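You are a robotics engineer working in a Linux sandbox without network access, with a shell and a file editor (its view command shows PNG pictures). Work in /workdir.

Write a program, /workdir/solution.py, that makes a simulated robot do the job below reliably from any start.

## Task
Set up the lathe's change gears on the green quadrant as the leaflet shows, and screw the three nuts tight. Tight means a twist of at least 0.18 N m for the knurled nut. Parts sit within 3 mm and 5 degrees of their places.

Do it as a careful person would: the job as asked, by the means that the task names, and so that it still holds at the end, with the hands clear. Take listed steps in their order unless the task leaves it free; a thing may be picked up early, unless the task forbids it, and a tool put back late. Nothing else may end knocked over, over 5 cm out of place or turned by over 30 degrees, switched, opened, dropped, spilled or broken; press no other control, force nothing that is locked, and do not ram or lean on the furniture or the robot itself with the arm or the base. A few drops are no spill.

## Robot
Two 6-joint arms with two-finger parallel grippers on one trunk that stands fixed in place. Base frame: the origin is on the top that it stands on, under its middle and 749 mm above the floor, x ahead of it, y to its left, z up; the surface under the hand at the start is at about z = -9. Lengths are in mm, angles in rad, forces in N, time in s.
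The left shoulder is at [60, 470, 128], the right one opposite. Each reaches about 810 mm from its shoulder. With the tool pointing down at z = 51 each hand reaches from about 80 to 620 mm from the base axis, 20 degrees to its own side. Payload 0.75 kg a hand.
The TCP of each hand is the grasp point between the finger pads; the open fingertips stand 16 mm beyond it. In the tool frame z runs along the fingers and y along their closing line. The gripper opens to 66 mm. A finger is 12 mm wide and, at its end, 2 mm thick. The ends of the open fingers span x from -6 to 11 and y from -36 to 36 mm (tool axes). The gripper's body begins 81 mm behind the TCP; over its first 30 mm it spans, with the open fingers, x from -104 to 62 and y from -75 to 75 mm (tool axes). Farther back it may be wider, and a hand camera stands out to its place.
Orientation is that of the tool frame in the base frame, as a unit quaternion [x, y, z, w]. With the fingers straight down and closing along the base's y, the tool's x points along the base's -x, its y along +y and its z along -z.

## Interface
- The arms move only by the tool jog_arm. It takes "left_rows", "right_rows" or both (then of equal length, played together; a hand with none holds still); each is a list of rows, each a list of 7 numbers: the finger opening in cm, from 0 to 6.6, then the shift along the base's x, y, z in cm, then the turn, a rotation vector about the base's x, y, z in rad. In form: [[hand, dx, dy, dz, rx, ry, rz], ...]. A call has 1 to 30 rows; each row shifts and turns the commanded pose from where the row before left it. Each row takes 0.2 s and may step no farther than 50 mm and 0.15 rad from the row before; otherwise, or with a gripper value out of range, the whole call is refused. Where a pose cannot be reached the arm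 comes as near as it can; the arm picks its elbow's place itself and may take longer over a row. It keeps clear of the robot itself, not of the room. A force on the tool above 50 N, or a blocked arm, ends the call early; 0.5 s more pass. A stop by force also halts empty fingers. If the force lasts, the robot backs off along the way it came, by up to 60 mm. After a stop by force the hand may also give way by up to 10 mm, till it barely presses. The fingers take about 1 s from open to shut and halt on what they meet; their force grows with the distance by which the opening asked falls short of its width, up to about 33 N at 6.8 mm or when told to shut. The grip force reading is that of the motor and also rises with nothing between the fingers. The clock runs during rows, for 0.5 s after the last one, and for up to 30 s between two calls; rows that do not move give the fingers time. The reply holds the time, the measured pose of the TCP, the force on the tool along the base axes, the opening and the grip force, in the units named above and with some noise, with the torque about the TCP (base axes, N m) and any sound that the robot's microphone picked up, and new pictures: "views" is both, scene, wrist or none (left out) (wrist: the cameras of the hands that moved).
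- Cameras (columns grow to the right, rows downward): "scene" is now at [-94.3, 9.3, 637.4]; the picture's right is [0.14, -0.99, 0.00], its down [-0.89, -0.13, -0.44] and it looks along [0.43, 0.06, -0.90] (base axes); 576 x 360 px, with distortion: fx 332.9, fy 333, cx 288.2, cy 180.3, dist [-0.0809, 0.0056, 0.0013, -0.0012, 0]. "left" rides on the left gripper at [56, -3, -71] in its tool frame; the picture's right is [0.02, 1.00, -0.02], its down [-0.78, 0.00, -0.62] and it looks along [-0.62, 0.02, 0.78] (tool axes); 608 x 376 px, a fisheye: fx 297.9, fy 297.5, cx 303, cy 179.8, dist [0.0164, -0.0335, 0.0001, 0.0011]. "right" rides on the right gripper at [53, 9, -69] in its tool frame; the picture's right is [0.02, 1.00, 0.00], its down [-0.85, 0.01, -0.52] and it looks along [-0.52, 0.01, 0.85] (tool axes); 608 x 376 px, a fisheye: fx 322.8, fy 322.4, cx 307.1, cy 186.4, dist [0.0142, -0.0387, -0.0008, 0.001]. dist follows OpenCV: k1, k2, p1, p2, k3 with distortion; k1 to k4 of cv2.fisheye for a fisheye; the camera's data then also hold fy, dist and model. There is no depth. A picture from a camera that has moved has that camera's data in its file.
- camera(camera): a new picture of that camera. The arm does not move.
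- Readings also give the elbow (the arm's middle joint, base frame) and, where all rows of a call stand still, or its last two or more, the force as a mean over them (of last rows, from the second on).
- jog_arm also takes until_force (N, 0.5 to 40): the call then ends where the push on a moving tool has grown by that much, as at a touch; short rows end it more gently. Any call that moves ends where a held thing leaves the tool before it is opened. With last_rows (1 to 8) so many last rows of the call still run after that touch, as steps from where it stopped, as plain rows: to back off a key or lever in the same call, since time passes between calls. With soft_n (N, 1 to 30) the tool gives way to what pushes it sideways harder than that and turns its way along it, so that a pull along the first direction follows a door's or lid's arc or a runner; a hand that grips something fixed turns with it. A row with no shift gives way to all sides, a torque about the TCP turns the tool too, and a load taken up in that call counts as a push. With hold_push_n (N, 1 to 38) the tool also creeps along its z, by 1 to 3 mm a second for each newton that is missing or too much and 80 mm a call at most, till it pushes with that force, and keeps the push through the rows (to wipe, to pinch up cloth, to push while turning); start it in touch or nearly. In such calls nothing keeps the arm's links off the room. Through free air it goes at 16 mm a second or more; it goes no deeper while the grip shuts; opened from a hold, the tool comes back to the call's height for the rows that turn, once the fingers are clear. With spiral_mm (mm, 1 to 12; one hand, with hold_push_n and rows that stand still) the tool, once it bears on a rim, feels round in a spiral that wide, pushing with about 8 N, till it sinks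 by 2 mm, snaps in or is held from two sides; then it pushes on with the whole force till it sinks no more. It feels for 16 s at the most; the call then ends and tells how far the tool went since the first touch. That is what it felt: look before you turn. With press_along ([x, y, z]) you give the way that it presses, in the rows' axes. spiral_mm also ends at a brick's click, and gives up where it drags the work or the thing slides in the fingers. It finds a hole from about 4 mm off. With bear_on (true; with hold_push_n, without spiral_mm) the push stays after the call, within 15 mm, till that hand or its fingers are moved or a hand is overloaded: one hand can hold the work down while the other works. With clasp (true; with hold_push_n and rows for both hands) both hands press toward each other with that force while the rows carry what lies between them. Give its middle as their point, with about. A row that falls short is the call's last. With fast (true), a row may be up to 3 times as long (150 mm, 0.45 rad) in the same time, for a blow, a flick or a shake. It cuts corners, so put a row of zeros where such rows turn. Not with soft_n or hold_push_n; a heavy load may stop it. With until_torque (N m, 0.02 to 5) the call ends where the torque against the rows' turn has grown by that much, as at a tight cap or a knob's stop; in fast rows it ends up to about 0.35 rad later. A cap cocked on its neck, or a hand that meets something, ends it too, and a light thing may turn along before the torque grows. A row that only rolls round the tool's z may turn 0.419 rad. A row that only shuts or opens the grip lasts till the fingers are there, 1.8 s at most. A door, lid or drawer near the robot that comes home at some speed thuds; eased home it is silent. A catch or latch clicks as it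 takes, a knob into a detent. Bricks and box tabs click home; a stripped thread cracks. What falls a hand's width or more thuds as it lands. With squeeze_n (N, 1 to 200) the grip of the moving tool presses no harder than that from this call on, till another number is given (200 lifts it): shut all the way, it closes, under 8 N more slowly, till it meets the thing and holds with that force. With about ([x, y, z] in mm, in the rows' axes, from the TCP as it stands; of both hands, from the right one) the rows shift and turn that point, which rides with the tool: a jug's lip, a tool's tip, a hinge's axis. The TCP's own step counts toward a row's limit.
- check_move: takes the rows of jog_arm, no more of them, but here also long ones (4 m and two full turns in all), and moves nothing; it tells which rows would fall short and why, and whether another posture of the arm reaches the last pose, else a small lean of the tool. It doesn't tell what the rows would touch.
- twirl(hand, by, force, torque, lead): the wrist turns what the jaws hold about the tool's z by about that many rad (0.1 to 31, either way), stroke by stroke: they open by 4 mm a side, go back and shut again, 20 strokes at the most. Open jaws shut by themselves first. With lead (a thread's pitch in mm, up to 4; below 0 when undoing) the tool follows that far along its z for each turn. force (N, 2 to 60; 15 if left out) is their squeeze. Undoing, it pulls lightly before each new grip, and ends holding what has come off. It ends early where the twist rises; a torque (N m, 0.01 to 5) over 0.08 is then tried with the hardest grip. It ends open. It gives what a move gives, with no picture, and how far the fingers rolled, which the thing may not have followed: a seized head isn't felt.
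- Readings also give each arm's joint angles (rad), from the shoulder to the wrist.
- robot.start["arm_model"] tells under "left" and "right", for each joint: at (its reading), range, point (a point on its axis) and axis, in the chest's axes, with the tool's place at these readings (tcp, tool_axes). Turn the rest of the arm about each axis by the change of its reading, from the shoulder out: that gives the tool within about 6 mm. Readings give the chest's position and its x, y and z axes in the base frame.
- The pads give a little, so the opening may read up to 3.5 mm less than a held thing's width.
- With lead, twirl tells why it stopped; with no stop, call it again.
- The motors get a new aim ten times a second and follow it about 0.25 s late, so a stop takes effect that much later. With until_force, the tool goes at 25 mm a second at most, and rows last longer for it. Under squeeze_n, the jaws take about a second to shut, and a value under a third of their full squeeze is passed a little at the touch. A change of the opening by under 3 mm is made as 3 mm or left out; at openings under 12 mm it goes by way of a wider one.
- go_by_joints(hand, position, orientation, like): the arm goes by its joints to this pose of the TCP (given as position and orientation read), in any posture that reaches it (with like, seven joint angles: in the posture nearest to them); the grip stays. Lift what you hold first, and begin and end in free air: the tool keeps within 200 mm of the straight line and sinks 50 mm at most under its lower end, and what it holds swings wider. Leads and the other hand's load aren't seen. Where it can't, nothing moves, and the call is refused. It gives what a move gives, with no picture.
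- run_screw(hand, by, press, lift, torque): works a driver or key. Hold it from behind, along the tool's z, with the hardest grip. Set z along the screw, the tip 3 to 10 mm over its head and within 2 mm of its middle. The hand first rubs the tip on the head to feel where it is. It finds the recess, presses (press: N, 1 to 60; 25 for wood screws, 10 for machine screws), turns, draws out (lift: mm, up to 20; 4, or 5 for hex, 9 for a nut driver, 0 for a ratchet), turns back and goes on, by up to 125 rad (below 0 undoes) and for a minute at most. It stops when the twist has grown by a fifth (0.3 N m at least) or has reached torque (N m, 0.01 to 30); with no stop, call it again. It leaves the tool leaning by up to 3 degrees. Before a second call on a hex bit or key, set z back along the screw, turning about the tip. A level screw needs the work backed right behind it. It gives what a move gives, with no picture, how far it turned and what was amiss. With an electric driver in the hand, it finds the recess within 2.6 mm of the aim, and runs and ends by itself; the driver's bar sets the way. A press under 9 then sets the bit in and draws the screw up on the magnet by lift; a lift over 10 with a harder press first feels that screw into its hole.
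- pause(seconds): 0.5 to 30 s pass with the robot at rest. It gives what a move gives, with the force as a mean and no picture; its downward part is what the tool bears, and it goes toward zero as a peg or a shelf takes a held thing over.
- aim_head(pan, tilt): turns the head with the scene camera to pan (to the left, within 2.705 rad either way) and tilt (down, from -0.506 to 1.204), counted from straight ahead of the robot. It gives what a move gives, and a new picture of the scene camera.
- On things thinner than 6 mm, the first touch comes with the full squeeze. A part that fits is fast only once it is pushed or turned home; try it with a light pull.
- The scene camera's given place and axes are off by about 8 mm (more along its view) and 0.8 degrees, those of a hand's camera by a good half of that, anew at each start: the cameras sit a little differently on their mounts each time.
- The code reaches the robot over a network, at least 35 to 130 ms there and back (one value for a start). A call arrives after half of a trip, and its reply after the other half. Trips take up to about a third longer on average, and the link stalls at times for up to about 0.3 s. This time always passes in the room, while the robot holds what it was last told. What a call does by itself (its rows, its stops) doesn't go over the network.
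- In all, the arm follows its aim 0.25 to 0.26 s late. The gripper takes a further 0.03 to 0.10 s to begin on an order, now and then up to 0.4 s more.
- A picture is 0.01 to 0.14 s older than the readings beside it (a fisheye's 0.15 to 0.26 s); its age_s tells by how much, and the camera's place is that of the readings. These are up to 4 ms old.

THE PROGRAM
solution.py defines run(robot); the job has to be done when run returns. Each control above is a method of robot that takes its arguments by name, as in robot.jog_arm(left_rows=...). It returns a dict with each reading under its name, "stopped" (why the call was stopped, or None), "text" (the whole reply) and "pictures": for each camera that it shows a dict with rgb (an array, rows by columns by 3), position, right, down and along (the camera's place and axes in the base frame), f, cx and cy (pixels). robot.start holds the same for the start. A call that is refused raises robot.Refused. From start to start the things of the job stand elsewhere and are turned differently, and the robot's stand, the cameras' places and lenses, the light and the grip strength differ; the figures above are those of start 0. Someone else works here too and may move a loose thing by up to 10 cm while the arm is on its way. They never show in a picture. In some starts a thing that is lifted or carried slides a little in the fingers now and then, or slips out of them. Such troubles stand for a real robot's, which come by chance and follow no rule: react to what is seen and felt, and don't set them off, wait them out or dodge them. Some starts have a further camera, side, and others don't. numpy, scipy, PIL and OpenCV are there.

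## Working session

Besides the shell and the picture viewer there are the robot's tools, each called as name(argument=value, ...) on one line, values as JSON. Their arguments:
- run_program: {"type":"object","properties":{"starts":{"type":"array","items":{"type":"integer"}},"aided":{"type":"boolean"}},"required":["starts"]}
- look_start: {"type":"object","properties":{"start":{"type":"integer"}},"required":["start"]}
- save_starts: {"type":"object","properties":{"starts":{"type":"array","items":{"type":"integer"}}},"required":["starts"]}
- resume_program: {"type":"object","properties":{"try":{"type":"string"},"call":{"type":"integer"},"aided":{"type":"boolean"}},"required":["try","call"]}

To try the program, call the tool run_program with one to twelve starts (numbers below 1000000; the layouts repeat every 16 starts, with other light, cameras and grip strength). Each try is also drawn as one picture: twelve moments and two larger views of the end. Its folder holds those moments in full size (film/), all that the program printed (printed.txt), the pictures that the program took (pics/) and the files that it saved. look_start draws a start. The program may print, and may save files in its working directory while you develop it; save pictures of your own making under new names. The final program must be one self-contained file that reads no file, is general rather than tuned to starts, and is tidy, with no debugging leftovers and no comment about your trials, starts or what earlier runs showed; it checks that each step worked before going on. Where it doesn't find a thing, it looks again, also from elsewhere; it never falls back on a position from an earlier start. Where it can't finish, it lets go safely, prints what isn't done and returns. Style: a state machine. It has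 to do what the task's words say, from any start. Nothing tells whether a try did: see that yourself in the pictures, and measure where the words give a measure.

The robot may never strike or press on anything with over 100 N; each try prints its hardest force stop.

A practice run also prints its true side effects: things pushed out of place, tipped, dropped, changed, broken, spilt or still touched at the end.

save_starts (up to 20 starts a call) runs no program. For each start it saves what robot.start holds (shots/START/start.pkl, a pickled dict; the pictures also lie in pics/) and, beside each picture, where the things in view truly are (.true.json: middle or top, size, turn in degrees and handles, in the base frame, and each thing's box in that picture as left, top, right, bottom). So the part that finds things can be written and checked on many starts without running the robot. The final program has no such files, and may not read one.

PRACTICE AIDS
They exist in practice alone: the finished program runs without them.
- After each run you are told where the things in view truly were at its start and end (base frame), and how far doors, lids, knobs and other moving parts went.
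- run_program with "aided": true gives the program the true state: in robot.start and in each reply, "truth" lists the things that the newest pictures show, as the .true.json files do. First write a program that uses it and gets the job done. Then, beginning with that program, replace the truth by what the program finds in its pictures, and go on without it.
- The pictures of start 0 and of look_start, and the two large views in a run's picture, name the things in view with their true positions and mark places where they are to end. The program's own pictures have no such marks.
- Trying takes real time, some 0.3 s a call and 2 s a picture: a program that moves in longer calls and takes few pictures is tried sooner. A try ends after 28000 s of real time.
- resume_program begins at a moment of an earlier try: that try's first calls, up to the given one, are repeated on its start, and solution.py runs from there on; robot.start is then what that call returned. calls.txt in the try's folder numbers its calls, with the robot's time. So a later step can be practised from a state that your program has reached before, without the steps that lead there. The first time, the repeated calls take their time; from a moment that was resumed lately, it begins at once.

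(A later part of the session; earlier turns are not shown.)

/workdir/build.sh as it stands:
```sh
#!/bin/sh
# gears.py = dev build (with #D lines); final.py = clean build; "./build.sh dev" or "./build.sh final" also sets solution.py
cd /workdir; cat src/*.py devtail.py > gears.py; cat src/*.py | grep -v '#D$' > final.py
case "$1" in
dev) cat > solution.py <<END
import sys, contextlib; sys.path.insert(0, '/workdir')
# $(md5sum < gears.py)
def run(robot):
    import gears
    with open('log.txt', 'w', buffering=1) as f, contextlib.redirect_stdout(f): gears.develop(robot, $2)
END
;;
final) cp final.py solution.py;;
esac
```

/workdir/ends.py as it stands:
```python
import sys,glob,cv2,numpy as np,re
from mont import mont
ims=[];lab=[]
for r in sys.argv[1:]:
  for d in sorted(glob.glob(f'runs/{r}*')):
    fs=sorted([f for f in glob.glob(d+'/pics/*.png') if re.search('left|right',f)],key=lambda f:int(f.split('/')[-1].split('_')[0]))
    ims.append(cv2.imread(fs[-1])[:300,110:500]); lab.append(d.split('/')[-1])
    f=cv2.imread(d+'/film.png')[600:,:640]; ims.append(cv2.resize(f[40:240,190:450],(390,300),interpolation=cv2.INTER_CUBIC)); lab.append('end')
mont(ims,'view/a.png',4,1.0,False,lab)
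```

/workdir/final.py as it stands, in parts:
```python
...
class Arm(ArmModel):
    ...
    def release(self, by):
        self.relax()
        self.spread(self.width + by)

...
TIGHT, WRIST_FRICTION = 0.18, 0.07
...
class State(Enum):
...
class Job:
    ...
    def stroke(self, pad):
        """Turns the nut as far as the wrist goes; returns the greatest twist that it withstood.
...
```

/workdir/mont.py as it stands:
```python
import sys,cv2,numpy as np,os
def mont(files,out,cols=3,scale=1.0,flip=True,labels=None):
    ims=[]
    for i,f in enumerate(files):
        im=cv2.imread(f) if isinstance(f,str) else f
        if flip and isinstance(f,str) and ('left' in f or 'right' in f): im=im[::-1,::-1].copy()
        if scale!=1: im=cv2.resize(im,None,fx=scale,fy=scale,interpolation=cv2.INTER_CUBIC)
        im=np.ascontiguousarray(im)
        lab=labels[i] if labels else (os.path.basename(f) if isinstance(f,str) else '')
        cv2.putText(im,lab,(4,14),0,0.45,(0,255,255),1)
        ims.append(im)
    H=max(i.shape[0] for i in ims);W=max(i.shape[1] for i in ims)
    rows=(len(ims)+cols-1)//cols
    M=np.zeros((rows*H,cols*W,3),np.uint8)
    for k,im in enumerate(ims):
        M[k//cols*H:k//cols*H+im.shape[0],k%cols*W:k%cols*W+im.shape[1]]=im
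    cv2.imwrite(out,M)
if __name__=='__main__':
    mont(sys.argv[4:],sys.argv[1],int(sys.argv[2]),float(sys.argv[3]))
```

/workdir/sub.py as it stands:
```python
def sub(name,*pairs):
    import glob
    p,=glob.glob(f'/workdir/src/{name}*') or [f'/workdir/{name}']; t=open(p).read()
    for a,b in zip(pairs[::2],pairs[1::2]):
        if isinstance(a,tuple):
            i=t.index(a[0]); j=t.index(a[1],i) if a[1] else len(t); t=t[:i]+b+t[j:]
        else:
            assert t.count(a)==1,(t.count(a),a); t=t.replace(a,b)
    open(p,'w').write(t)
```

```bash
cd /workdir && export OMP_NUM_THREADS=1 OPENBLAS_NUM_THREADS=1 && python3 - <<'E'
from sub import sub
sub('k_',
'''        arm, tips = self.arm, 7 * self.scale
        for _ in range(20):
''','''        """Runs the nut down, stroke by stroke, till it is tight or the fingers keep slipping on it."""
        arm, tips, twists = self.arm, 7 * self.scale, []
        for _ in range(20):
''',
'''            twist = self.stroke(pad)
            arm.release(10)
            if twist >= TIGHT + WRIST_FRICTION:
                self.released_at = 0.0
                return State.PRESS
''','''            twists.append(self.stroke(pad))
            arm.release(10)
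            sure = twists[-1] >= TIGHT + WRIST_FRICTION
            if sure or sum(twist >= TIGHT for twist in twists) >= 5:
                if not sure:
                    print(f"The {self.step} may be short of tight: the fingers slip at {max(twists):.2f} N m")
                self.released_at = 0.0
                return State.PRESS
''',
'push = (43 if self.setbacks else 38) if kind.push_fit else 8','push = min(38 + 1.5 * self.setbacks, 43) if kind.push_fit else 8',
'for roll in (0.15, -0.25):','for roll in (0.2, -0.28, 0.35):')
E
./build.sh final && cp final.py final_v2.py && rm -rf src_v2 && cp -r src src_v2 && grep -n '#D\|keep(\|dump(\|trace(\|say(\|open(' solution.py; grep -n 'print' solution.py; python3 -c "import solution; print('ok')"; wc -l solution.py; awk 'length>125' solution.py | wc -l; python3 -m pyflakes solution.py 2>&1 | head; df -h /workdir | tail -1; cat src/h_parts.py
```

```text
1277:                print(f"Setback in {state.value}: {trouble}")
1281:            print(f"Not done: {step}")
1615:                    print(f"The {self.step} may be short of tight: the fingers slip at {max(twists):.2f} N m")
ok
1690 solution.py
0
python3.13: No module named pyflakes
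/dev/vda        252G  8.7G   73G  11% /
# ---------------------------------------------------------------- the parts

class Kind(NamedTuple):
    """A sort of part. Its colour is given in hues, as the difference from the bench's wood. One that
    can fall over is also given as drums (radius, bottom, top), of which the last is the one to grip."""
    name: str
    radius: float
    height: float
    bore: float
    grip: float
    colour: tuple
    drums: tuple = ()
    teeth: int = 0

    @property
    def push_fit(self):
        return self.bore > 8

    @property
    def waist(self):
        return np.mean(self.drums[-1][1:]) if self.drums else self.height / 2


def gear(material, teeth, colour):
    return Kind(f"{material} gear", 0.75 * teeth + 1.4, 10, 8.9, 1.5 * teeth + 2.6, colour, teeth=teeth)


BUSH = Kind("bush", 11.8, 24, 5.25, 16, (0.33, 0.65, -0.7), ((11.8, 0, 4), (8, 4, 24)))
COLLAR = Kind("collar", 11.9, 10, 8.9, 24, (-0.32, -0.42, -0.5), ((11.9, 0, 10),))
NUT = Kind("nut", 12.3, 14, 5.4, 25, (-0.07, -0.11, -0.83), ((8, 0, 4), (12.3, 4, 14)))
BAR = Kind("tie bar", 56, 8, 6.25, 22, (-0.1, -0.15, 0))
STEEL = gear("steel", 20, (-0.04, -0.07, -0.4))
BRASS = gear("brass", 24, (0.08, 0.48, -0.4))
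FIBRE = gear("fibre", 32, (0.33, 0.24, -0.55))
IRON = gear("iron", 36, (-0.09, -0.17, -0.66))
NYLON = gear("nylon", 28, (-0.08, -0.15, 0.2))
KINDS = (BUSH, COLLAR, NUT, BAR, STEEL, BRASS, FIBRE, IRON, NYLON)
# The tilts at which small parts can come to rest after a fall.
FALLEN = {BUSH: (1.76, np.pi), COLLAR: (np.pi / 2,), NUT: (np.pi / 2, np.pi)}
# Small parts are much alike in outline, but differ in how much redder than blue they are.
WARMTH = {BUSH: (0.3, np.inf), COLLAR: (-np.inf, -0.3), NUT: (-0.42, 0.05)}


class Part:
    """A loose part. Its frame lies in the middle of its underside, x along the bar or through a tooth.
    One that has fallen over is tilted about its y axis."""

    # How far the hand can lean, either way, with its fingertips at the bench.
    LEAN = 0.72

    def __init__(self, kind, scale, place, yaw=0.0, tilt=0.0):
        self.kind, self.scale, self.tilt, self.ground = kind, scale, tilt, place[2]
        self.height = kind.height * scale
        self.pose = self.resting(place, yaw, tilt)

    def resting(self, place, yaw, tilt):
        """The pose in which it touches a level surface, with its waist above place."""
        turn = rot(yaw * UP) @ rot([0, tilt, 0])
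        lowest = min((z * np.cos(tilt) - radius * abs(np.sin(tilt)) for radius, *ends in self.kind.drums for z in ends),
                     default=0)
        return frame(turn, place - self.scale * np.r_[self.kind.waist * turn[:2, 2], lowest])

    @property
    def place(self):
        return carry(self.pose, self.scale * self.kind.waist * UP)

    @property
    def yaw(self):
        return yaw_of(self.pose)

    def holds(self):
        """Costs and poses of the ways to take it: squarely to fit it, leaning to stand it up or shift it."""
        kind = self.kind
        if self.tilt:
            for yaw in turn_of(12 if self.tilt > 3 else 1) + self.yaw:
                for lean in np.linspace(0, self.LEAN, 5):
                    for turn in (facing(yaw, lean), facing(yaw + np.pi, -lean)):
                        pose = frame(turn, self.place - turn @ (3, 0, 8.5))
                        lowest = carry(pose, [(-4, 0, 16), (10, 0, 16)])[:, 2].min()
                        yield 3 + 9 * (self.LEAN - lean), shifted(pose, max(self.ground + 1.5 - lowest, 0) * UP)
            return
        depth = (self.height - {BUSH: 8, NUT: 6}.get(kind, 2)) / 2
        for lean in (0, -0.2, 0.2, -0.4, 0.4, -0.6, 0.6):
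            pad = (0 if kind is NUT and not lean else 2.5, 0, 16 - depth)
            for along in (0, -22, 22) if kind is BAR else (0,):
                point = carry(self.pose, (along, 0, self.height - depth + 3 * abs(lean)))
                for yaw in turn_of(2 if kind is BAR else 24) + self.yaw:
                    turn = facing(yaw, lean)
                    yield 3 * bool(lean or along) + 4 * abs(lean) + abs(along) / 25, frame(turn, point - turn @ pad)

    def outline(self, eye, toothed=True):
        """The edges that show from a place, in the part's own frame."""
        kind, top = self.kind, self.kind.height * UP
        eye = carry(inverse(self.pose), eye)
        toward = bearing(eye)
        dark, bright, edges = [arc(top, kind.bore, pace=0.8)], [], []
        if self.tilt:
            dark, edges = [], [self.drum_edges(eye)]
        elif kind is BAR:
            ends = [arc(top + 45 * spokes(way), 11, way, np.pi, 2) for way in (0, np.pi)]
            edges = ends + [line(a[-1, 1], b[0, 0]) for a, b in (ends, ends[::-1])]
            dark += [dark[0] + Quadrant.SPACING * spokes(way) for way in (0, np.pi)]
        elif kind is BUSH:
            flanks = 8 * spokes([toward - 1.45, toward + 1.45])
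            edges = [line(flank + 4 * UP, flank + 22 * UP) for flank in flanks]
            bright = [arc(top, 7.2), arc(2.8 * UP, kind.radius - 0.3, toward, 3.4)]
            dark.append(arc(0.3 * UP, kind.radius, toward, 2.4))
        elif not kind.teeth:
            edges, bright = [arc(top, kind.radius, toward + np.pi, 3.6)], [arc(top, kind.radius - 0.1, toward, 2.6)]
            dark.append(arc((4.5 if kind is NUT else 0.3) * UP, kind.radius, toward, 2.4))
        elif toothed:
            tooth = top + [[kind.radius - depth, side, 0] for depth, side in
                           ((2.9, -1.25), (1.5, -1.0), (0.1, -0.4), (0.1, 0.4), (1.5, 1.0), (2.9, 1.25))]
            for angle in turn_of(kind.teeth):
                near = np.cos(angle - toward) > 0.2
                (bright if near else edges).append(strokes(tooth @ rot(angle * UP).T)[[0, 1, 3, 4]])
        pieces, sided = outline(dark, bright, edges)
        return pieces * self.scale, sided

    def drum_edges(self, eye):
        """The rims and flanks that the part does not hide itself."""
        kind = self.kind
        edges = [arc(z * UP, kind.bore, pace=1) for z in (0, kind.height)]
        for radius, *ends in kind.drums:
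            edges += [arc(z * UP, radius) for z in ends]
            edges += [line(*(flank + z * UP for z in ends), 1.5)
                      for flank in radius * spokes(bearing(eye) + np.array([-1.5, 1.5]))]
        pieces = np.concatenate(edges)
        rays = pieces.mean(1)[:, None] + np.arange(1, 30)[:, None] * unit(eye)
        within = [(length(rays[..., :2]) < radius - 0.1) & (rays[..., 2] > low) & (rays[..., 2] < high)
                  for radius, low, high in kind.drums]
        return pieces[~np.any(within, axis=(0, 2))]

    def off_colour(self, shot):
        """By how much the picture is too warm or too cold here for this part, allowing for its tint."""
        rings = np.multiply.outer((4, 6, 8, 10, 24, 28, 32, 36), spokes(turn_of(24))) @ shot.pose[:3, :3].T
        own, around = shot.read(shot.colours, shot.project(self.place + rings)).reshape(2, -1, 4)
        red, _, blue, _ = np.log(own.mean(0) + 10) - 0.5 * np.log(np.median(around, axis=0) + 10)
        least, most = WARMTH.get(self.kind, (-np.inf, np.inf))
        return max(least - (red - blue), red - blue - most, 0)

    def find_teeth(self, shot):
        """Turns the frame onto a tooth; returns how plainly the rim has this gear's count of them."""
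        angles = turn_of(240)
        ring = (self.kind.radius - 1.7) * spokes(angles) + self.kind.height * UP
        pixels = shot.project(carry(self.pose, self.scale * ring))
        seen = shot.uncovered(pixels) & (np.cos(angles - bearing(carry(inverse(self.pose), shot.eye))) > 0.1)
        if seen.sum() < 40:
            return 0.0
        rim = shot.read(shot.colours, pixels[None])[0, :, :3].mean(1)
        ripple = rim - gaussian_filter1d(rim, 4, mode="wrap")
        ripple /= np.sqrt(gaussian_filter1d(ripple ** 2, 8, mode="wrap") + 2)
        wave = (ripple * np.exp(1j * self.kind.teeth * angles))[seen].mean()
        self.pose = self.pose @ frame(rot(np.angle(wave) / self.kind.teeth * UP))
        return np.sqrt(2) * abs(wave)

    def fit(self, shot, any_light=False):
        """Shifts and turns the part onto its edges; returns the share of them that fits."""
        pieces, sided = self.outline(shot.eye)
        seen = shot.uncovered(shot.project(carry(self.pose, pieces.mean(1))))
        if seen.mean() < 0.4:
            return 0.0

        def shape(values, eye):
            return carry(nudged(self.pose, values), pieces[seen]), sided[seen] & (not any_light)

        values, share = fit_outline([shot], shape, np.zeros(6), (2, 2, 0.4, 0.002, 0.002, 0.1 if self.tilt else 0.03),
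                                    (2.5, 2, 1.5))
        self.pose = nudged(self.pose, values)
        return share

    def guesses(self, shot, reach, turns):
        """The poses nearby at which the part's outline best meets the picture's edges."""
        grid = Chart((-reach, -reach), (reach + 0.1, reach + 0.1), 0, 1.0).points
        start, pivot, shifts, ranked = self.pose, frame(place=self.place), grid.reshape(-1, 3), []
        for turn in turns:
            self.pose = pivot @ frame(rot(turn * UP)) @ inverse(pivot) @ start
            pieces, sided = (table[::2] for table in self.outline(shot.eye, toothed=False))
            score = search_outline(shot, carry(self.pose, pieces), sided, shifts).astype(np.float32)
            peaks = score == cv2.dilate(score.reshape(grid.shape[:2]), disc(3)).ravel()
            ranked += [(score[k], shifted(self.pose, shifts[k])) for k in np.flatnonzero(peaks)]
        return [pose for _, pose in sorted(ranked, key=lambda entry: -entry[0])[:3 + len(turns) // 4]]

    def locate(self, shot, reach, turns=(0,)):
        """Looks for the part around its pose; returns how sure the find is, from 0 to 1."""
        finds = []
        for self.pose in self.guesses(shot, reach, turns):
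            plain = self.find_teeth(shot) if self.kind.teeth else 1
            share = self.fit(shot)
            plain = self.find_teeth(shot) if self.kind.teeth else plain
            finds.append((min(share, plain), self.pose))
        sure, self.pose = max(finds, key=lambda find: find[0])
        return sure

    def follow(self, shot, reach):
        """The same for a part that has likely kept its pose, though it may now lie in the hand's shade."""
        kept = self.fit(shot, any_light=True), self.pose
        sure, self.pose = max([kept, (self.locate(shot, reach), self.pose)], key=lambda find: find[0])
        return sure
```

run_program(starts=[320,321,322,323,324,325])

```text
start 320: the program ran to its end; ended at 2529 s after 1754 calls; force stops 0; side effects: none; picture: runs/046_start320/film.png
truly, at the start (base frame, mm): steel change gear middle [325.0, -265.0, -4.0], turned -83.0 degrees; iron change gear middle [143.0, 320.0, -4.0], turned -15.0 degrees; brass change gear middle [153.0, -89.0, -4.0], turned -74.0 degrees; fibre change gear middle [374.0, 235.0, -4.0], turned 95.0 degrees; gear bush middle [128.0, -15.0, 3.0], turned -51.0 degrees; gear bush middle [19.0, 196.0, 3.0], turned -174.0 degrees; gear bush middle [125.0, 98.0, 3.0], turned -96.0 degrees; spacer collar middle [409.0, 75.0, -4.0], turned -26.0 degrees; spacer collar middle [351.0, 17.0, -4.0], turned -72.0 degrees; tie bar middle [305.0, 134.0, -5.0], turned 94.0 degrees; knurled nut middle [358.0, -30.0, -2.0], turned 124.0 degrees; knurled nut middle [442.0, -158.0, -2.0], turned -57.0 degrees; knurled nut middle [308.0, -74.0, -2.0], turned 43.0 degrees; nylon change gear middle [229.0, 272.0, -4.0], turned -26.0 degrees; leaflet middle [580.0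, 56.0, 131.0], turned -81.0 degrees
truly, at the end (base frame, mm): steel change gear middle [221.0, 56.0, 29.0], turned -3.0 degrees; iron change gear middle [232.0, 17.0, 29.0], turned -170.0 degrees; brass change gear middle [232.0, 17.0, 39.0], turned -30.0 degrees; fibre change gear middle [243.0, -23.0, 39.0], turned 178.0 degrees; gear bush middle [243.0, -23.0, 33.0], turned 7.0 degrees; spacer collar middle [243.0, -23.0, 29.0], turned 65.0 degrees; tie bar middle [232.0, 17.0, 49.0], turned 105.0 degrees; knurled nut middle [243.0, -23.0, 60.0], turned 12.0 degrees; knurled nut middle [232.0, 17.0, 60.0], turned -165.0 degrees; knurled nut middle [221.0, 57.0, 60.0], turned -154.0 degrees; nylon change gear middle [229.0, 272.0, -4.0], turned -26.0 degrees; tool box middle [444.0, 706.0, 17.0], turned -99.0 degrees

start 321: the program ran to its end; ended at 2592 s after 1767 calls; force stops 0; side effects: none; picture: runs/046_start321/film.png
truly, at the start (base frame, mm): steel change gear middle [239.0, -228.0, 1.0], turned -130.0 degrees; iron change gear middle [220.0, 102.0, 1.0], turned -72.0 degrees; brass change gear middle [314.0, -243.0, 1.0], turned 7.0 degrees; fibre change gear middle [337.0, -137.0, 1.0], turned -138.0 degrees; gear bush middle [47.0, 171.0, 9.0], turned -91.0 degrees; gear bush middle [417.0, 135.0, 9.0], turned 9.0 degrees; gear bush middle [232.0, 274.0, 9.0], turned -107.0 degrees; spacer collar middle [292.0, 101.0, 1.0], turned -92.0 degrees; spacer collar middle [183.0, -4.0, 1.0], turned 54.0 degrees; tie bar middle [363.0, -21.0, 0.0], turned -121.0 degrees; knurled nut middle [91.0, -80.0, 3.0], turned -120.0 degrees; knurled nut middle [312.0, -369.0, 3.0], turned -129.0 degrees; knurled nut middle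 [231.0, -332.0, 3.0], turned -143.0 degrees; leaflet middle [583.0, -127.0, 134.0], turned -109.0 degrees; nylon change gear middle [441.0, 192.0, 1.0], turned -44.0 degrees; small carton middle [508.0, -647.0, 19.0], turned -45.0 degrees
truly, at the end (base frame, mm): steel change gear middle [256.0, -11.0, 37.0], turned -97.0 degrees; iron change gear middle [248.0, -54.0, 37.0], turned -139.0 degrees; brass change gear middle [248.0, -54.0, 48.0], turned 62.0 degrees; fibre change gear middle [239.0, -98.0, 48.0], turned -82.0 degrees; gear bush middle [239.0, -98.0, 41.0], turned -115.0 degrees; spacer collar middle [256.0, -11.0, 48.0], turned -164.0 degrees; tie bar middle [248.0, -54.0, 58.0], turned 79.0 degrees; knurled nut middle [256.0, -10.0, 70.0], turned -53.0 degrees; knurled nut middle [239.0, -98.0, 70.0], turned -59.0 degrees; knurled nut middle [248.0, -54.0, 70.0], turned -86.0 degrees; small carton middle [508.0, -647.0, 19.0], turned -45.0 degrees; nylon change gear middle [441.0, 192.0, 1.0], turned -44.0 degrees
Setback in approach: the collar is no longer there
Setback in grasp: the right arm was stopped: stopped in row 6 (right hand): the held thing left the tool; the commanded pose is now the measured one

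start 322: the program ran to its end; ended at 3578 s after 2268 calls; force stops 0; side effects: none; picture: runs/046_start322/film.png
truly, at the start (base frame, mm): 
truly, at the end (base frame, mm): steel change gear middle [255.0, -42.0, 35.0], turned -143.0 degrees; iron change gear middle [250.0, -87.0, 35.0], turned -95.0 degrees; brass change gear middle [250.0, -86.0, 46.0], turned 112.0 degrees; fibre change gear middle [245.0, -131.0, 46.0], turned -91.0 degrees; gear bush middle [250.0, -87.0, 39.0], turned -130.0 degrees; gear bush middle [245.0, -131.0, 39.0], turned -56.0 degrees; gear bush middle [255.0, -42.0, 39.0], turned -143.0 degrees; spacer collar middle [255.0, -42.0, 46.0], turned -35.0 degrees; tie bar middle [250.0, -87.0, 57.0], turned -97.0 degrees; knurled nut middle [255.0, -42.0, 68.0], turned 145.0 degrees; knurled nut middle [245.0, -131.0, 68.0], turned 162.0 degrees; knurled nut middle [250.0, -87.0, 68.0], turned 22.0 degrees; small carton middle [548.0, -684.0, 11.0], turned -119.0 degrees
Setback in approach: no hand can get there

start 323: the program ran to its end; ended at 2591 s after 1763 calls; force stops 0; side effects: none; picture: runs/046_start323/film.png
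truly, at the start (base frame, mm): steel change gear middle [192.0, -15.0, 1.0], turned -47.0 degrees; iron change gear middle [-33.0, 202.0, 1.0], turned 141.0 degrees; brass change gear middle [231.0, -77.0, 1.0], turned 153.0 degrees; fibre change gear middle [189.0, 162.0, 1.0], turned 40.0 degrees; gear bush middle [155.0, 263.0, 8.0], turned -37.0 degrees; gear bush middle [324.0, 159.0, 8.0], turned 118.0 degrees; gear bush middle [240.0, 280.0, 8.0], turned -144.0 degrees; spacer collar middle [413.0, -27.0, 1.0], turned 52.0 degrees; spacer collar middle [330.0, 29.0, 1.0], turned -63.0 degrees; tie bar middle [99.0, 117.0, 0.0], turned -7.0 degrees; knurled nut middle [108.0, -23.0, 3.0], turned -50.0 degrees; knurled nut middle [154.0, -171.0, 3.0], turned 177.0 degrees; knurled nut middle [374.0, -207.0, 3.0], turned 65.0 degrees; nylon change gear middle [354.0, 342.0, 1.0], turned -113.0 degrees; leaflet middle [596.0, 94.0, 133.0], turned -80.0 degrees
truly, at the end (base frame, mm): steel change gear middle [250.0, 79.0, 34.0], turned -139.0 degrees; iron change gear middle [260.0, 40.0, 34.0], turned 154.0 degrees; brass change gear middle [259.0, 40.0, 44.0], turned -153.0 degrees; fibre change gear middle [270.0, 1.0, 44.0], turned 34.0 degrees; spacer collar middle [250.0, 79.0, 44.0], turned 8.0 degrees; tie bar middle [259.0, 40.0, 53.0], turned -75.0 degrees; knurled nut middle [250.0, 79.0, 63.0], turned -88.0 degrees; knurled nut middle [270.0, 1.0, 63.0], turned 164.0 degrees; knurled nut middle [260.0, 40.0, 63.0], turned 85.0 degrees; nylon change gear middle [354.0, 342.0, 1.0], turned -113.0 degrees; tool box middle [512.0, 661.0, 22.0], turned -92.0 degrees

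start 324: the program ran to its end; ended at 3151 s after 1994 calls; force stops 0; side effects: none; picture: runs/046_start324/film.png
truly, at the start (base frame, mm): steel change gear middle [51.0, -264.0, 4.0], turned 158.0 degrees; iron change gear middle [76.0, 255.0, 4.0], turned 16.0 degrees; brass change gear middle [292.0, -16.0, 4.0], turned 148.0 degrees; fibre change gear middle [321.0, -157.0, 4.0], turned -149.0 degrees; gear bush middle [237.0, 165.0, 11.0], turned -133.0 degrees; gear bush middle [180.0, 264.0, 11.0], turned -85.0 degrees; gear bush middle [315.0, 95.0, 11.0], turned -68.0 degrees; spacer collar middle [232.0, -288.0, 4.0], turned -130.0 degrees; spacer collar middle [80.0, -95.0, 4.0], turned 160.0 degrees; tie bar middle [77.0, 68.0, 3.0], turned -89.0 degrees; knurled nut middle [316.0, 24.0, 6.0], turned 24.0 degrees; knurled nut middle [176.0, -174.0, 6.0], turned -128.0 degrees; knurled nut middle [163.0, 325.0, 6.0], turned 81.0 degrees; leaflet middle [529.0, -113.0, 134.0], turned -89.0 degrees; nylon change gear middle [347.0, 274.0, 4.0], turned -138.0 degrees
truly, at the end (base frame, mm): steel change gear middle [202.0, -5.0, 37.0], turned 180.0 degrees; iron change gear middle [204.0, -45.0, 37.0], turned -52.0 degrees; brass change gear middle [204.0, -46.0, 47.0], turned 45.0 degrees; fibre change gear middle [206.0, -87.0, 47.0], turned -82.0 degrees; gear bush middle [206.0, -87.0, 40.0], turned -71.0 degrees; spacer collar middle [202.0, -5.0, 47.0], turned -69.0 degrees; tie bar middle [204.0, -46.0, 57.0], turned -88.0 degrees; knurled nut middle [204.0, -46.0, 67.0], turned 1.0 degrees; knurled nut middle [203.0, -4.0, 67.0], turned -111.0 degrees; knurled nut middle [206.0, -87.0, 67.0], turned -139.0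 degrees; nylon change gear middle [347.0, 274.0, 4.0], turned -138.0 degrees; tool box middle [534.0, 502.0, 22.0], turned -152.0 degrees; small carton middle [581.0, -639.0, 24.0], turned -102.0 degrees

start 325: the program ran to its end; ended at 3066 s after 1925 calls; force stops 0; side effects: none; picture: runs/046_start325/film.png
truly, at the start (base frame, mm): steel change gear middle [73.0, 93.0, 4.0], turned 178.0 degrees; iron change gear middle [407.0, 4.0, 4.0], turned -19.0 degrees; brass change gear middle [326.0, -7.0, 4.0], turned 77.0 degrees; fibre change gear middle [334.0, -201.0, 4.0], turned 176.0 degrees; gear bush middle [114.0, 216.0, 11.0], turned -130.0 degrees; gear bush middle [231.0, 200.0, 11.0], turned 27.0 degrees; gear bush middle [262.0, 350.0, 11.0], turned -23.0 degrees; spacer collar middle [301.0, 208.0, 4.0], turned -38.0 degrees; spacer collar middle [379.0, 265.0, 4.0], turned 61.0 degrees; tie bar middle [171.0, 63.0, 3.0], turned 133.0 degrees; knurled nut middle [232.0, -76.0, 6.0], turned 89.0 degrees; knurled nut middle [176.0, -171.0, 6.0], turned -166.0 degrees; knurled nut middle [100.0, -93.0, 6.0], turned -75.0 degrees; nylon change gear middle [459.0, 313.0, 5.0], turned -89.0 degrees; leaflet middle [608.0, 90.0, 133.0], turned -89.0 degrees
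truly, at the end (base frame, mm): steel change gear middle [299.0, 140.0, 36.0], turned 85.0 degrees; iron change gear middle [298.0, 101.0, 36.0], turned -116.0 degrees; brass change gear middle [297.0, 101.0, 46.0], turned -124.0 degrees; fibre change gear middle [296.0, 62.0, 46.0], turned 161.0 degrees; gear bush middle [296.0, 62.0, 39.0], turned -99.0 degrees; spacer collar middle [299.0, 140.0, 46.0], turned -39.0 degrees; spacer collar middle [296.0, 62.0, 36.0], turned -16.0 degrees; tie bar middle [298.0, 101.0, 55.0], turned 87.0 degrees; knurled nut middle [298.0, 101.0, 65.0], turned -87.0 degrees; knurled nut middle [296.0, 62.0, 65.0], turned -16.0 degrees; knurled nut middle [300.0, 140.0, 65.0], turned 97.0 degrees; nylon change gear middle [459.0, 313.0, 5.0], turned -89.0 degrees; small carton middle [645.0, -500.0, 17.0], turned -93.0 degrees
```

```bash
cd /workdir && export OMP_NUM_THREADS=1 OPENBLAS_NUM_THREADS=1 && python3 ends.py 046 && for d in runs/046*; do echo $d; cat $d/printed.txt; grep -ci 'thud' $d/calls.txt; done; head -5 runs/046_start321/calls.txt; ls runs/046_start321
```

```text
runs/046_start320
0
runs/046_start321
Setback in approach: the collar is no longer there
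Setback in grasp: the right arm was stopped: stopped in row 6 (right hand): the held thing left the tool; the commanded pose is now the measured one
0
runs/046_start322
Setback in approach: no hand can get there
0
runs/046_start323
0
runs/046_start324
0
runs/046_start325
0
1 6.6 s jog_arm
2 7.5 s jog_arm
3 8.3 s go_by_joints
4 11.5 s jog_arm
5 12.2 s go_by_joints
calls.txt
film
film.png
pics
printed.txt
solution.py
```

View /workdir/view/a.png

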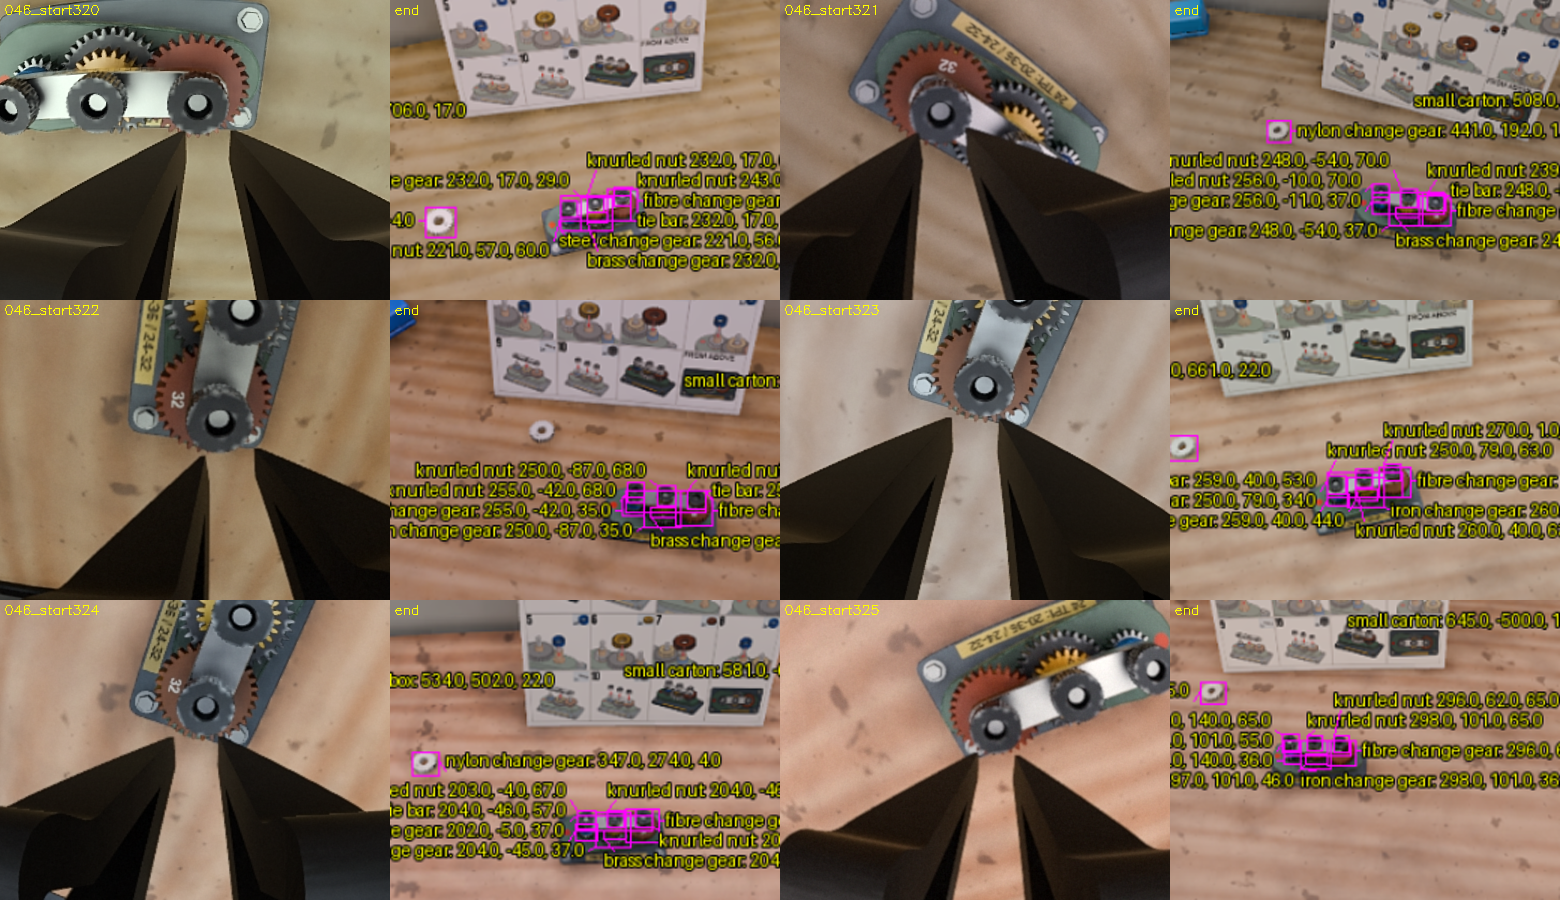

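run_program(starts=[326,327,328,329,330,331])

```text
start 326: the program ran to its end; ended at 3041 s after 1989 calls; force stops 0; side effects: none; picture: runs/047_start326/film.png
truly, at the start (base frame, mm): steel change gear middle [157.0, -126.0, -2.0], turned -133.0 degrees; iron change gear middle [274.0, -250.0, -2.0], turned -112.0 degrees; brass change gear middle [16.0, 188.0, -2.0], turned 58.0 degrees; fibre change gear middle [343.0, 118.0, -2.0], turned -147.0 degrees; gear bush middle [111.0, 177.0, 5.0], turned -157.0 degrees; gear bush middle [293.0, 185.0, 5.0], turned 31.0 degrees; gear bush middle [247.0, 346.0, 5.0], turned -32.0 degrees; spacer collar middle [130.0, -208.0, -2.0], turned -169.0 degrees; spacer collar middle [138.0, 116.0, -2.0], turned 108.0 degrees; tie bar middle [347.0, 229.0, -3.0], turned 86.0 degrees; knurled nut middle [430.0, -157.0, 0.0], turned 103.0 degrees; knurled nut middle [345.0, -138.0, 0.0], turned -57.0 degrees; knurled nut middle [408.0, -7.0, 0.0], turned -166.0 degrees; leaflet middle [570.0, 82.0, 121.0], turned -86.0 degrees; nylon change gear middle [352.0, 360.0, -2.0], turned -139.0 degrees
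truly, at the end (base frame, mm): 
Setback in approach: the steel gear is no longer there

start 327: the program ran to its end; ended at 2984 s after 1925 calls; force stops 0; side effects: none; picture: runs/047_start327/film.png
truly, at the start (base frame, mm): steel change gear middle [103.0, -94.0, 1.0], turned -20.0 degrees; iron change gear middle [300.0, -86.0, 1.0], turned -46.0 degrees; brass change gear middle [29.0, -165.0, 1.0], turned -105.0 degrees; fibre change gear middle [375.0, 173.0, 1.0], turned -167.0 degrees; gear bush middle [119.0, 202.0, 8.0], turned -62.0 degrees; gear bush middle [242.0, 234.0, 8.0], turned -82.0 degrees; gear bush middle [175.0, -16.0, 8.0], turned 139.0 degrees; spacer collar middle [179.0, 51.0, 1.0], turned -176.0 degrees; spacer collar middle [445.0, 68.0, 1.0], turned 161.0 degrees; tie bar middle [279.0, 184.0, 0.0], turned -177.0 degrees; knurled nut middle [467.0, -97.0, 3.0], turned 26.0 degrees; knurled nut middle [401.0, 88.0, 3.0], turned 97.0 degrees; knurled nut middle [208.0, -390.0, 3.0], turned 174.0 degrees; nylon change gear middle [300.0, 297.0, 1.0], turned -128.0 degrees; leaflet middle [601.0, 221.0, 133.0], turned -87.0 degrees
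truly, at the end (base frame, mm): steel change gear middle [292.0, 84.0, 33.0], turned -44.0 degrees; iron change gear middle [298.0, 44.0, 33.0], turned -126.0 degrees; brass change gear middle [298.0, 44.0, 43.0], turned -156.0 degrees; fibre change gear middle [305.0, 4.0, 43.0], turned 129.0 degrees; gear bush middle [305.0, 4.0, 36.0], turned -171.0 degrees; spacer collar middle [305.0, 4.0, 33.0], turned 150.0 degrees; spacer collar middle [292.0, 83.0, 43.0], turned -99.0 degrees; tie bar middle [298.0, 44.0, 52.0], turned 99.0 degrees; knurled nut middle [298.0, 44.0, 63.0], turned -169.0 degrees; knurled nut middle [292.0, 83.0, 63.0], turned 176.0 degrees; knurled nut middle [305.0, 4.0, 63.0], turned -31.0 degrees; nylon change gear middle [300.0, 297.0, 1.0], turned -128.0 degrees; leaflet middle [601.0, 221.0, 133.0], turned -87.0 degrees; tool box middle [594.0, 697.0, 19.0], turned -64.0 degrees
Setback in approach: the bush is no longer there

start 328: the program ran to its end; ended at 2862 s after 1844 calls; force stops 0; side effects: none; picture: runs/047_start328/film.png
truly, at the start (base frame, mm): steel change gear middle [381.0, 112.0, 1.0], turned -15.0 degrees; iron change gear middle [440.0, -119.0, 1.0], turned -144.0 degrees; brass change gear middle [417.0, -204.0, 1.0], turned 33.0 degrees; fibre change gear middle [348.0, -359.0, 1.0], turned 76.0 degrees; gear bush middle [132.0, 242.0, 8.0], turned 104.0 degrees; gear bush middle [88.0, 328.0, 8.0], turned 36.0 degrees; gear bush middle [292.0, 321.0, 8.0], turned 139.0 degrees; spacer collar middle [347.0, -121.0, 1.0], turned -10.0 degrees; spacer collar middle [127.0, -118.0, 1.0], turned 1.0 degrees; tie bar middle [25.0, -130.0, 0.0], turned -20.0 degrees; knurled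 nut middle [136.0, 76.0, 3.0], turned 22.0 degrees; knurled nut middle [292.0, -215.0, 3.0], turned -1.0 degrees; knurled nut middle [273.0, -258.0, 3.0], turned 20.0 degrees; leaflet middle [591.0, 43.0, 119.0], turned -86.0 degrees; nylon change gear middle [414.0, 249.0, 1.0], turned -68.0 degrees
truly, at the end (base frame, mm):

start 329: the program ran to its end; ended at 3233 s after 2043 calls; force stops 0; side effects: none; picture: runs/047_start329/film.png
truly, at the start (base frame, mm): steel change gear middle [248.0, -172.0, -2.0], turned 144.0 degrees; iron change gear middle [362.0, 221.0, -2.0], turned 176.0 degrees; brass change gear middle [178.0, 40.0, -2.0], turned -140.0 degrees; fibre change gear middle [98.0, -191.0, -2.0], turned 147.0 degrees; gear bush middle [506.0, 278.0, 6.0], turned 92.0 degrees; gear bush middle [210.0, 324.0, 6.0], turned 41.0 degrees; gear bush middle [352.0, 156.0, 6.0], turned -156.0 degrees; spacer collar middle [280.0, 312.0, -2.0], turned -35.0 degrees; spacer collar middle [361.0, 104.0, -2.0], turned 173.0 degrees; tie bar middle [413.0, -33.0, -3.0], turned 179.0 degrees; knurled nut middle [143.0, 108.0, 0.0], turned -170.0 degrees; knurled nut middle [75.0, 102.0, 0.0], turned -84.0 degrees; knurled nut middle [194.0, 214.0, 0.0], turned 170.0 degrees; nylon change gear middle [400.0, 315.0, -2.0], turned -129.0 degrees; leaflet middle [634.0, 125.0, 130.0], turned -98.0 degrees
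truly, at the end (base frame, mm): steel change gear middle [291.0, 133.0, 33.0], turned 112.0 degrees; iron change gear middle [283.0, 91.0, 33.0], turned 66.0 degrees; brass change gear middle [283.0, 91.0, 43.0], turned 140.0 degrees; fibre change gear middle [275.0, 49.0, 43.0], turned 96.0 degrees; spacer collar middle [291.0, 133.0, 43.0], turned -120.0 degrees; tie bar middle [283.0, 91.0, 53.0], turned -101.0 degrees; knurled nut middle [291.0, 133.0, 64.0], turned -42.0 degrees; knurled nut middle [283.0, 91.0, 64.0], turned 9.0 degrees; knurled nut middle [275.0, 49.0, 64.0], turned -74.0 degrees; nylon change gear middle [400.0, 315.0, -2.0], turned -129.0 degrees; small carton middle [542.0, -490.0, 9.0], turned -127.0 degrees

start 330: the program ran to its end; ended at 3111 s after 2027 calls; force stops 0; side effects: none; picture: runs/047_start330/film.png
truly, at the start (base frame, mm): steel change gear middle [375.0, 128.0, 2.0], turned 120.0 degrees; iron change gear middle [161.0, -52.0, 2.0], turned -66.0 degrees; brass change gear middle [209.0, 91.0, 2.0], turned 45.0 degrees; fibre change gear middle [268.0, -183.0, 2.0], turned -131.0 degrees; gear bush middle [347.0, -17.0, 9.0], turned -130.0 degrees; gear bush middle [305.0, 219.0, 9.0], turned 71.0 degrees; gear bush middle [56.0, 224.0, 9.0], turned 60.0 degrees; spacer collar middle [80.0, -106.0, 2.0], turned 172.0 degrees; spacer collar middle [332.0, -312.0, 2.0], turned -38.0 degrees; tie bar middle [462.0, -208.0, 1.0], turned 13.0 degrees; knurled nut middle [84.0, 124.0, 4.0], turned -37.0 degrees; knurled nut middle [332.0, 136.0, 4.0], turned -130.0 degrees; knurled nut middle [392.0, -9.0, 4.0], turned -52.0 degrees; nylon change gear middle [347.0, 284.0, 2.0], turned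 -87.0 degrees; leaflet middle [625.0, 78.0, 125.0], turned -75.0 degrees
truly, at the end (base frame, mm): steel change gear middle [275.0, 19.0, 35.0], turned 51.0 degrees; iron change gear middle [283.0, -22.0, 35.0], turned -26.0 degrees; brass change gear middle [283.0, -21.0, 44.0], turned 12.0 degrees; fibre change gear middle [291.0, -62.0, 44.0], turned -62.0 degrees; gear bush middle [291.0, -62.0, 38.0], turned -164.0 degrees; spacer collar middle [275.0, 19.0, 44.0], turned 47.0 degrees; tie bar middle [283.0, -22.0, 54.0], turned 101.0 degrees; knurled nut middle [275.0, 18.0, 64.0], turned 70.0 degrees; knurled nut middle [283.0, -22.0, 64.0], turned -70.0 degrees; knurled nut middle [291.0, -62.0, 64.0], turned 65.0 degrees; nylon change gear middle [347.0, 284.0, 2.0], turned -87.0 degrees; tool box middle [573.0, 594.0, 22.0], turned -75.0 degrees
Setback in set_down: the right arm was stopped: stopped in row 7 (right hand): the held thing left the tool; the commanded pose is now the measured one

start 331: the program ran to its end; ended at 2978 s after 2021 calls; force stops 0; side effects: none; picture: runs/047_start331/film.png
truly, at the start (base frame, mm): steel change gear middle [335.0, 92.0, -1.0], turned 159.0 degrees; iron change gear middle [381.0, 39.0, -1.0], turned 22.0 degrees; brass change gear middle [429.0, -119.0, -1.0], turned -141.0 degrees; fibre change gear middle [320.0, -154.0, -1.0], turned -68.0 degrees; gear bush middle [197.0, 50.0, 6.0], turned -3.0 degrees; gear bush middle [213.0, 143.0, 6.0], turned -12.0 degrees; gear bush middle [258.0, 93.0, 6.0], turned -151.0 degrees; spacer collar middle [193.0, -42.0, -1.0], turned 98.0 degrees; spacer collar middle [446.0, 57.0, -1.0], turned 106.0 degrees; tie bar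 middle [108.0, -57.0, -2.0], turned -97.0 degrees; knurled nut middle [398.0, -272.0, 1.0], turned 152.0 degrees; knurled nut middle [151.0, -190.0, 1.0], turned 71.0 degrees; knurled nut middle [266.0, -145.0, 1.0], turned 71.0 degrees; leaflet middle [596.0, 22.0, 136.0], turned -90.0 degrees; nylon change gear middle [345.0, 280.0, -1.0], turned -113.0 degrees
truly, at the end (base frame, mm): 
Setback in approach: the bush is no longer there
Setback in grasp: the right arm was stopped: stopped in row 11 (right hand): the held thing left the tool; the commanded pose is now the measured one
```

```bash
cd /workdir && export OMP_NUM_THREADS=1 OPENBLAS_NUM_THREADS=1 && python3 ends.py 047; python3 - <<'E'
import glob,re,cv2
from mont import mont
ims=[];lab=[]
for s in (326,328,331):
    f=cv2.imread(f'runs/047_start{s}/film.png'); print(f.shape); ims.append(f[600:]); lab.append(str(s))
mont(ims,'view/b.png',1,1.0,False,lab)
E
```

```text
(1000, 1280, 3)
(1000, 1280, 3)
(1000, 1280, 3)
```

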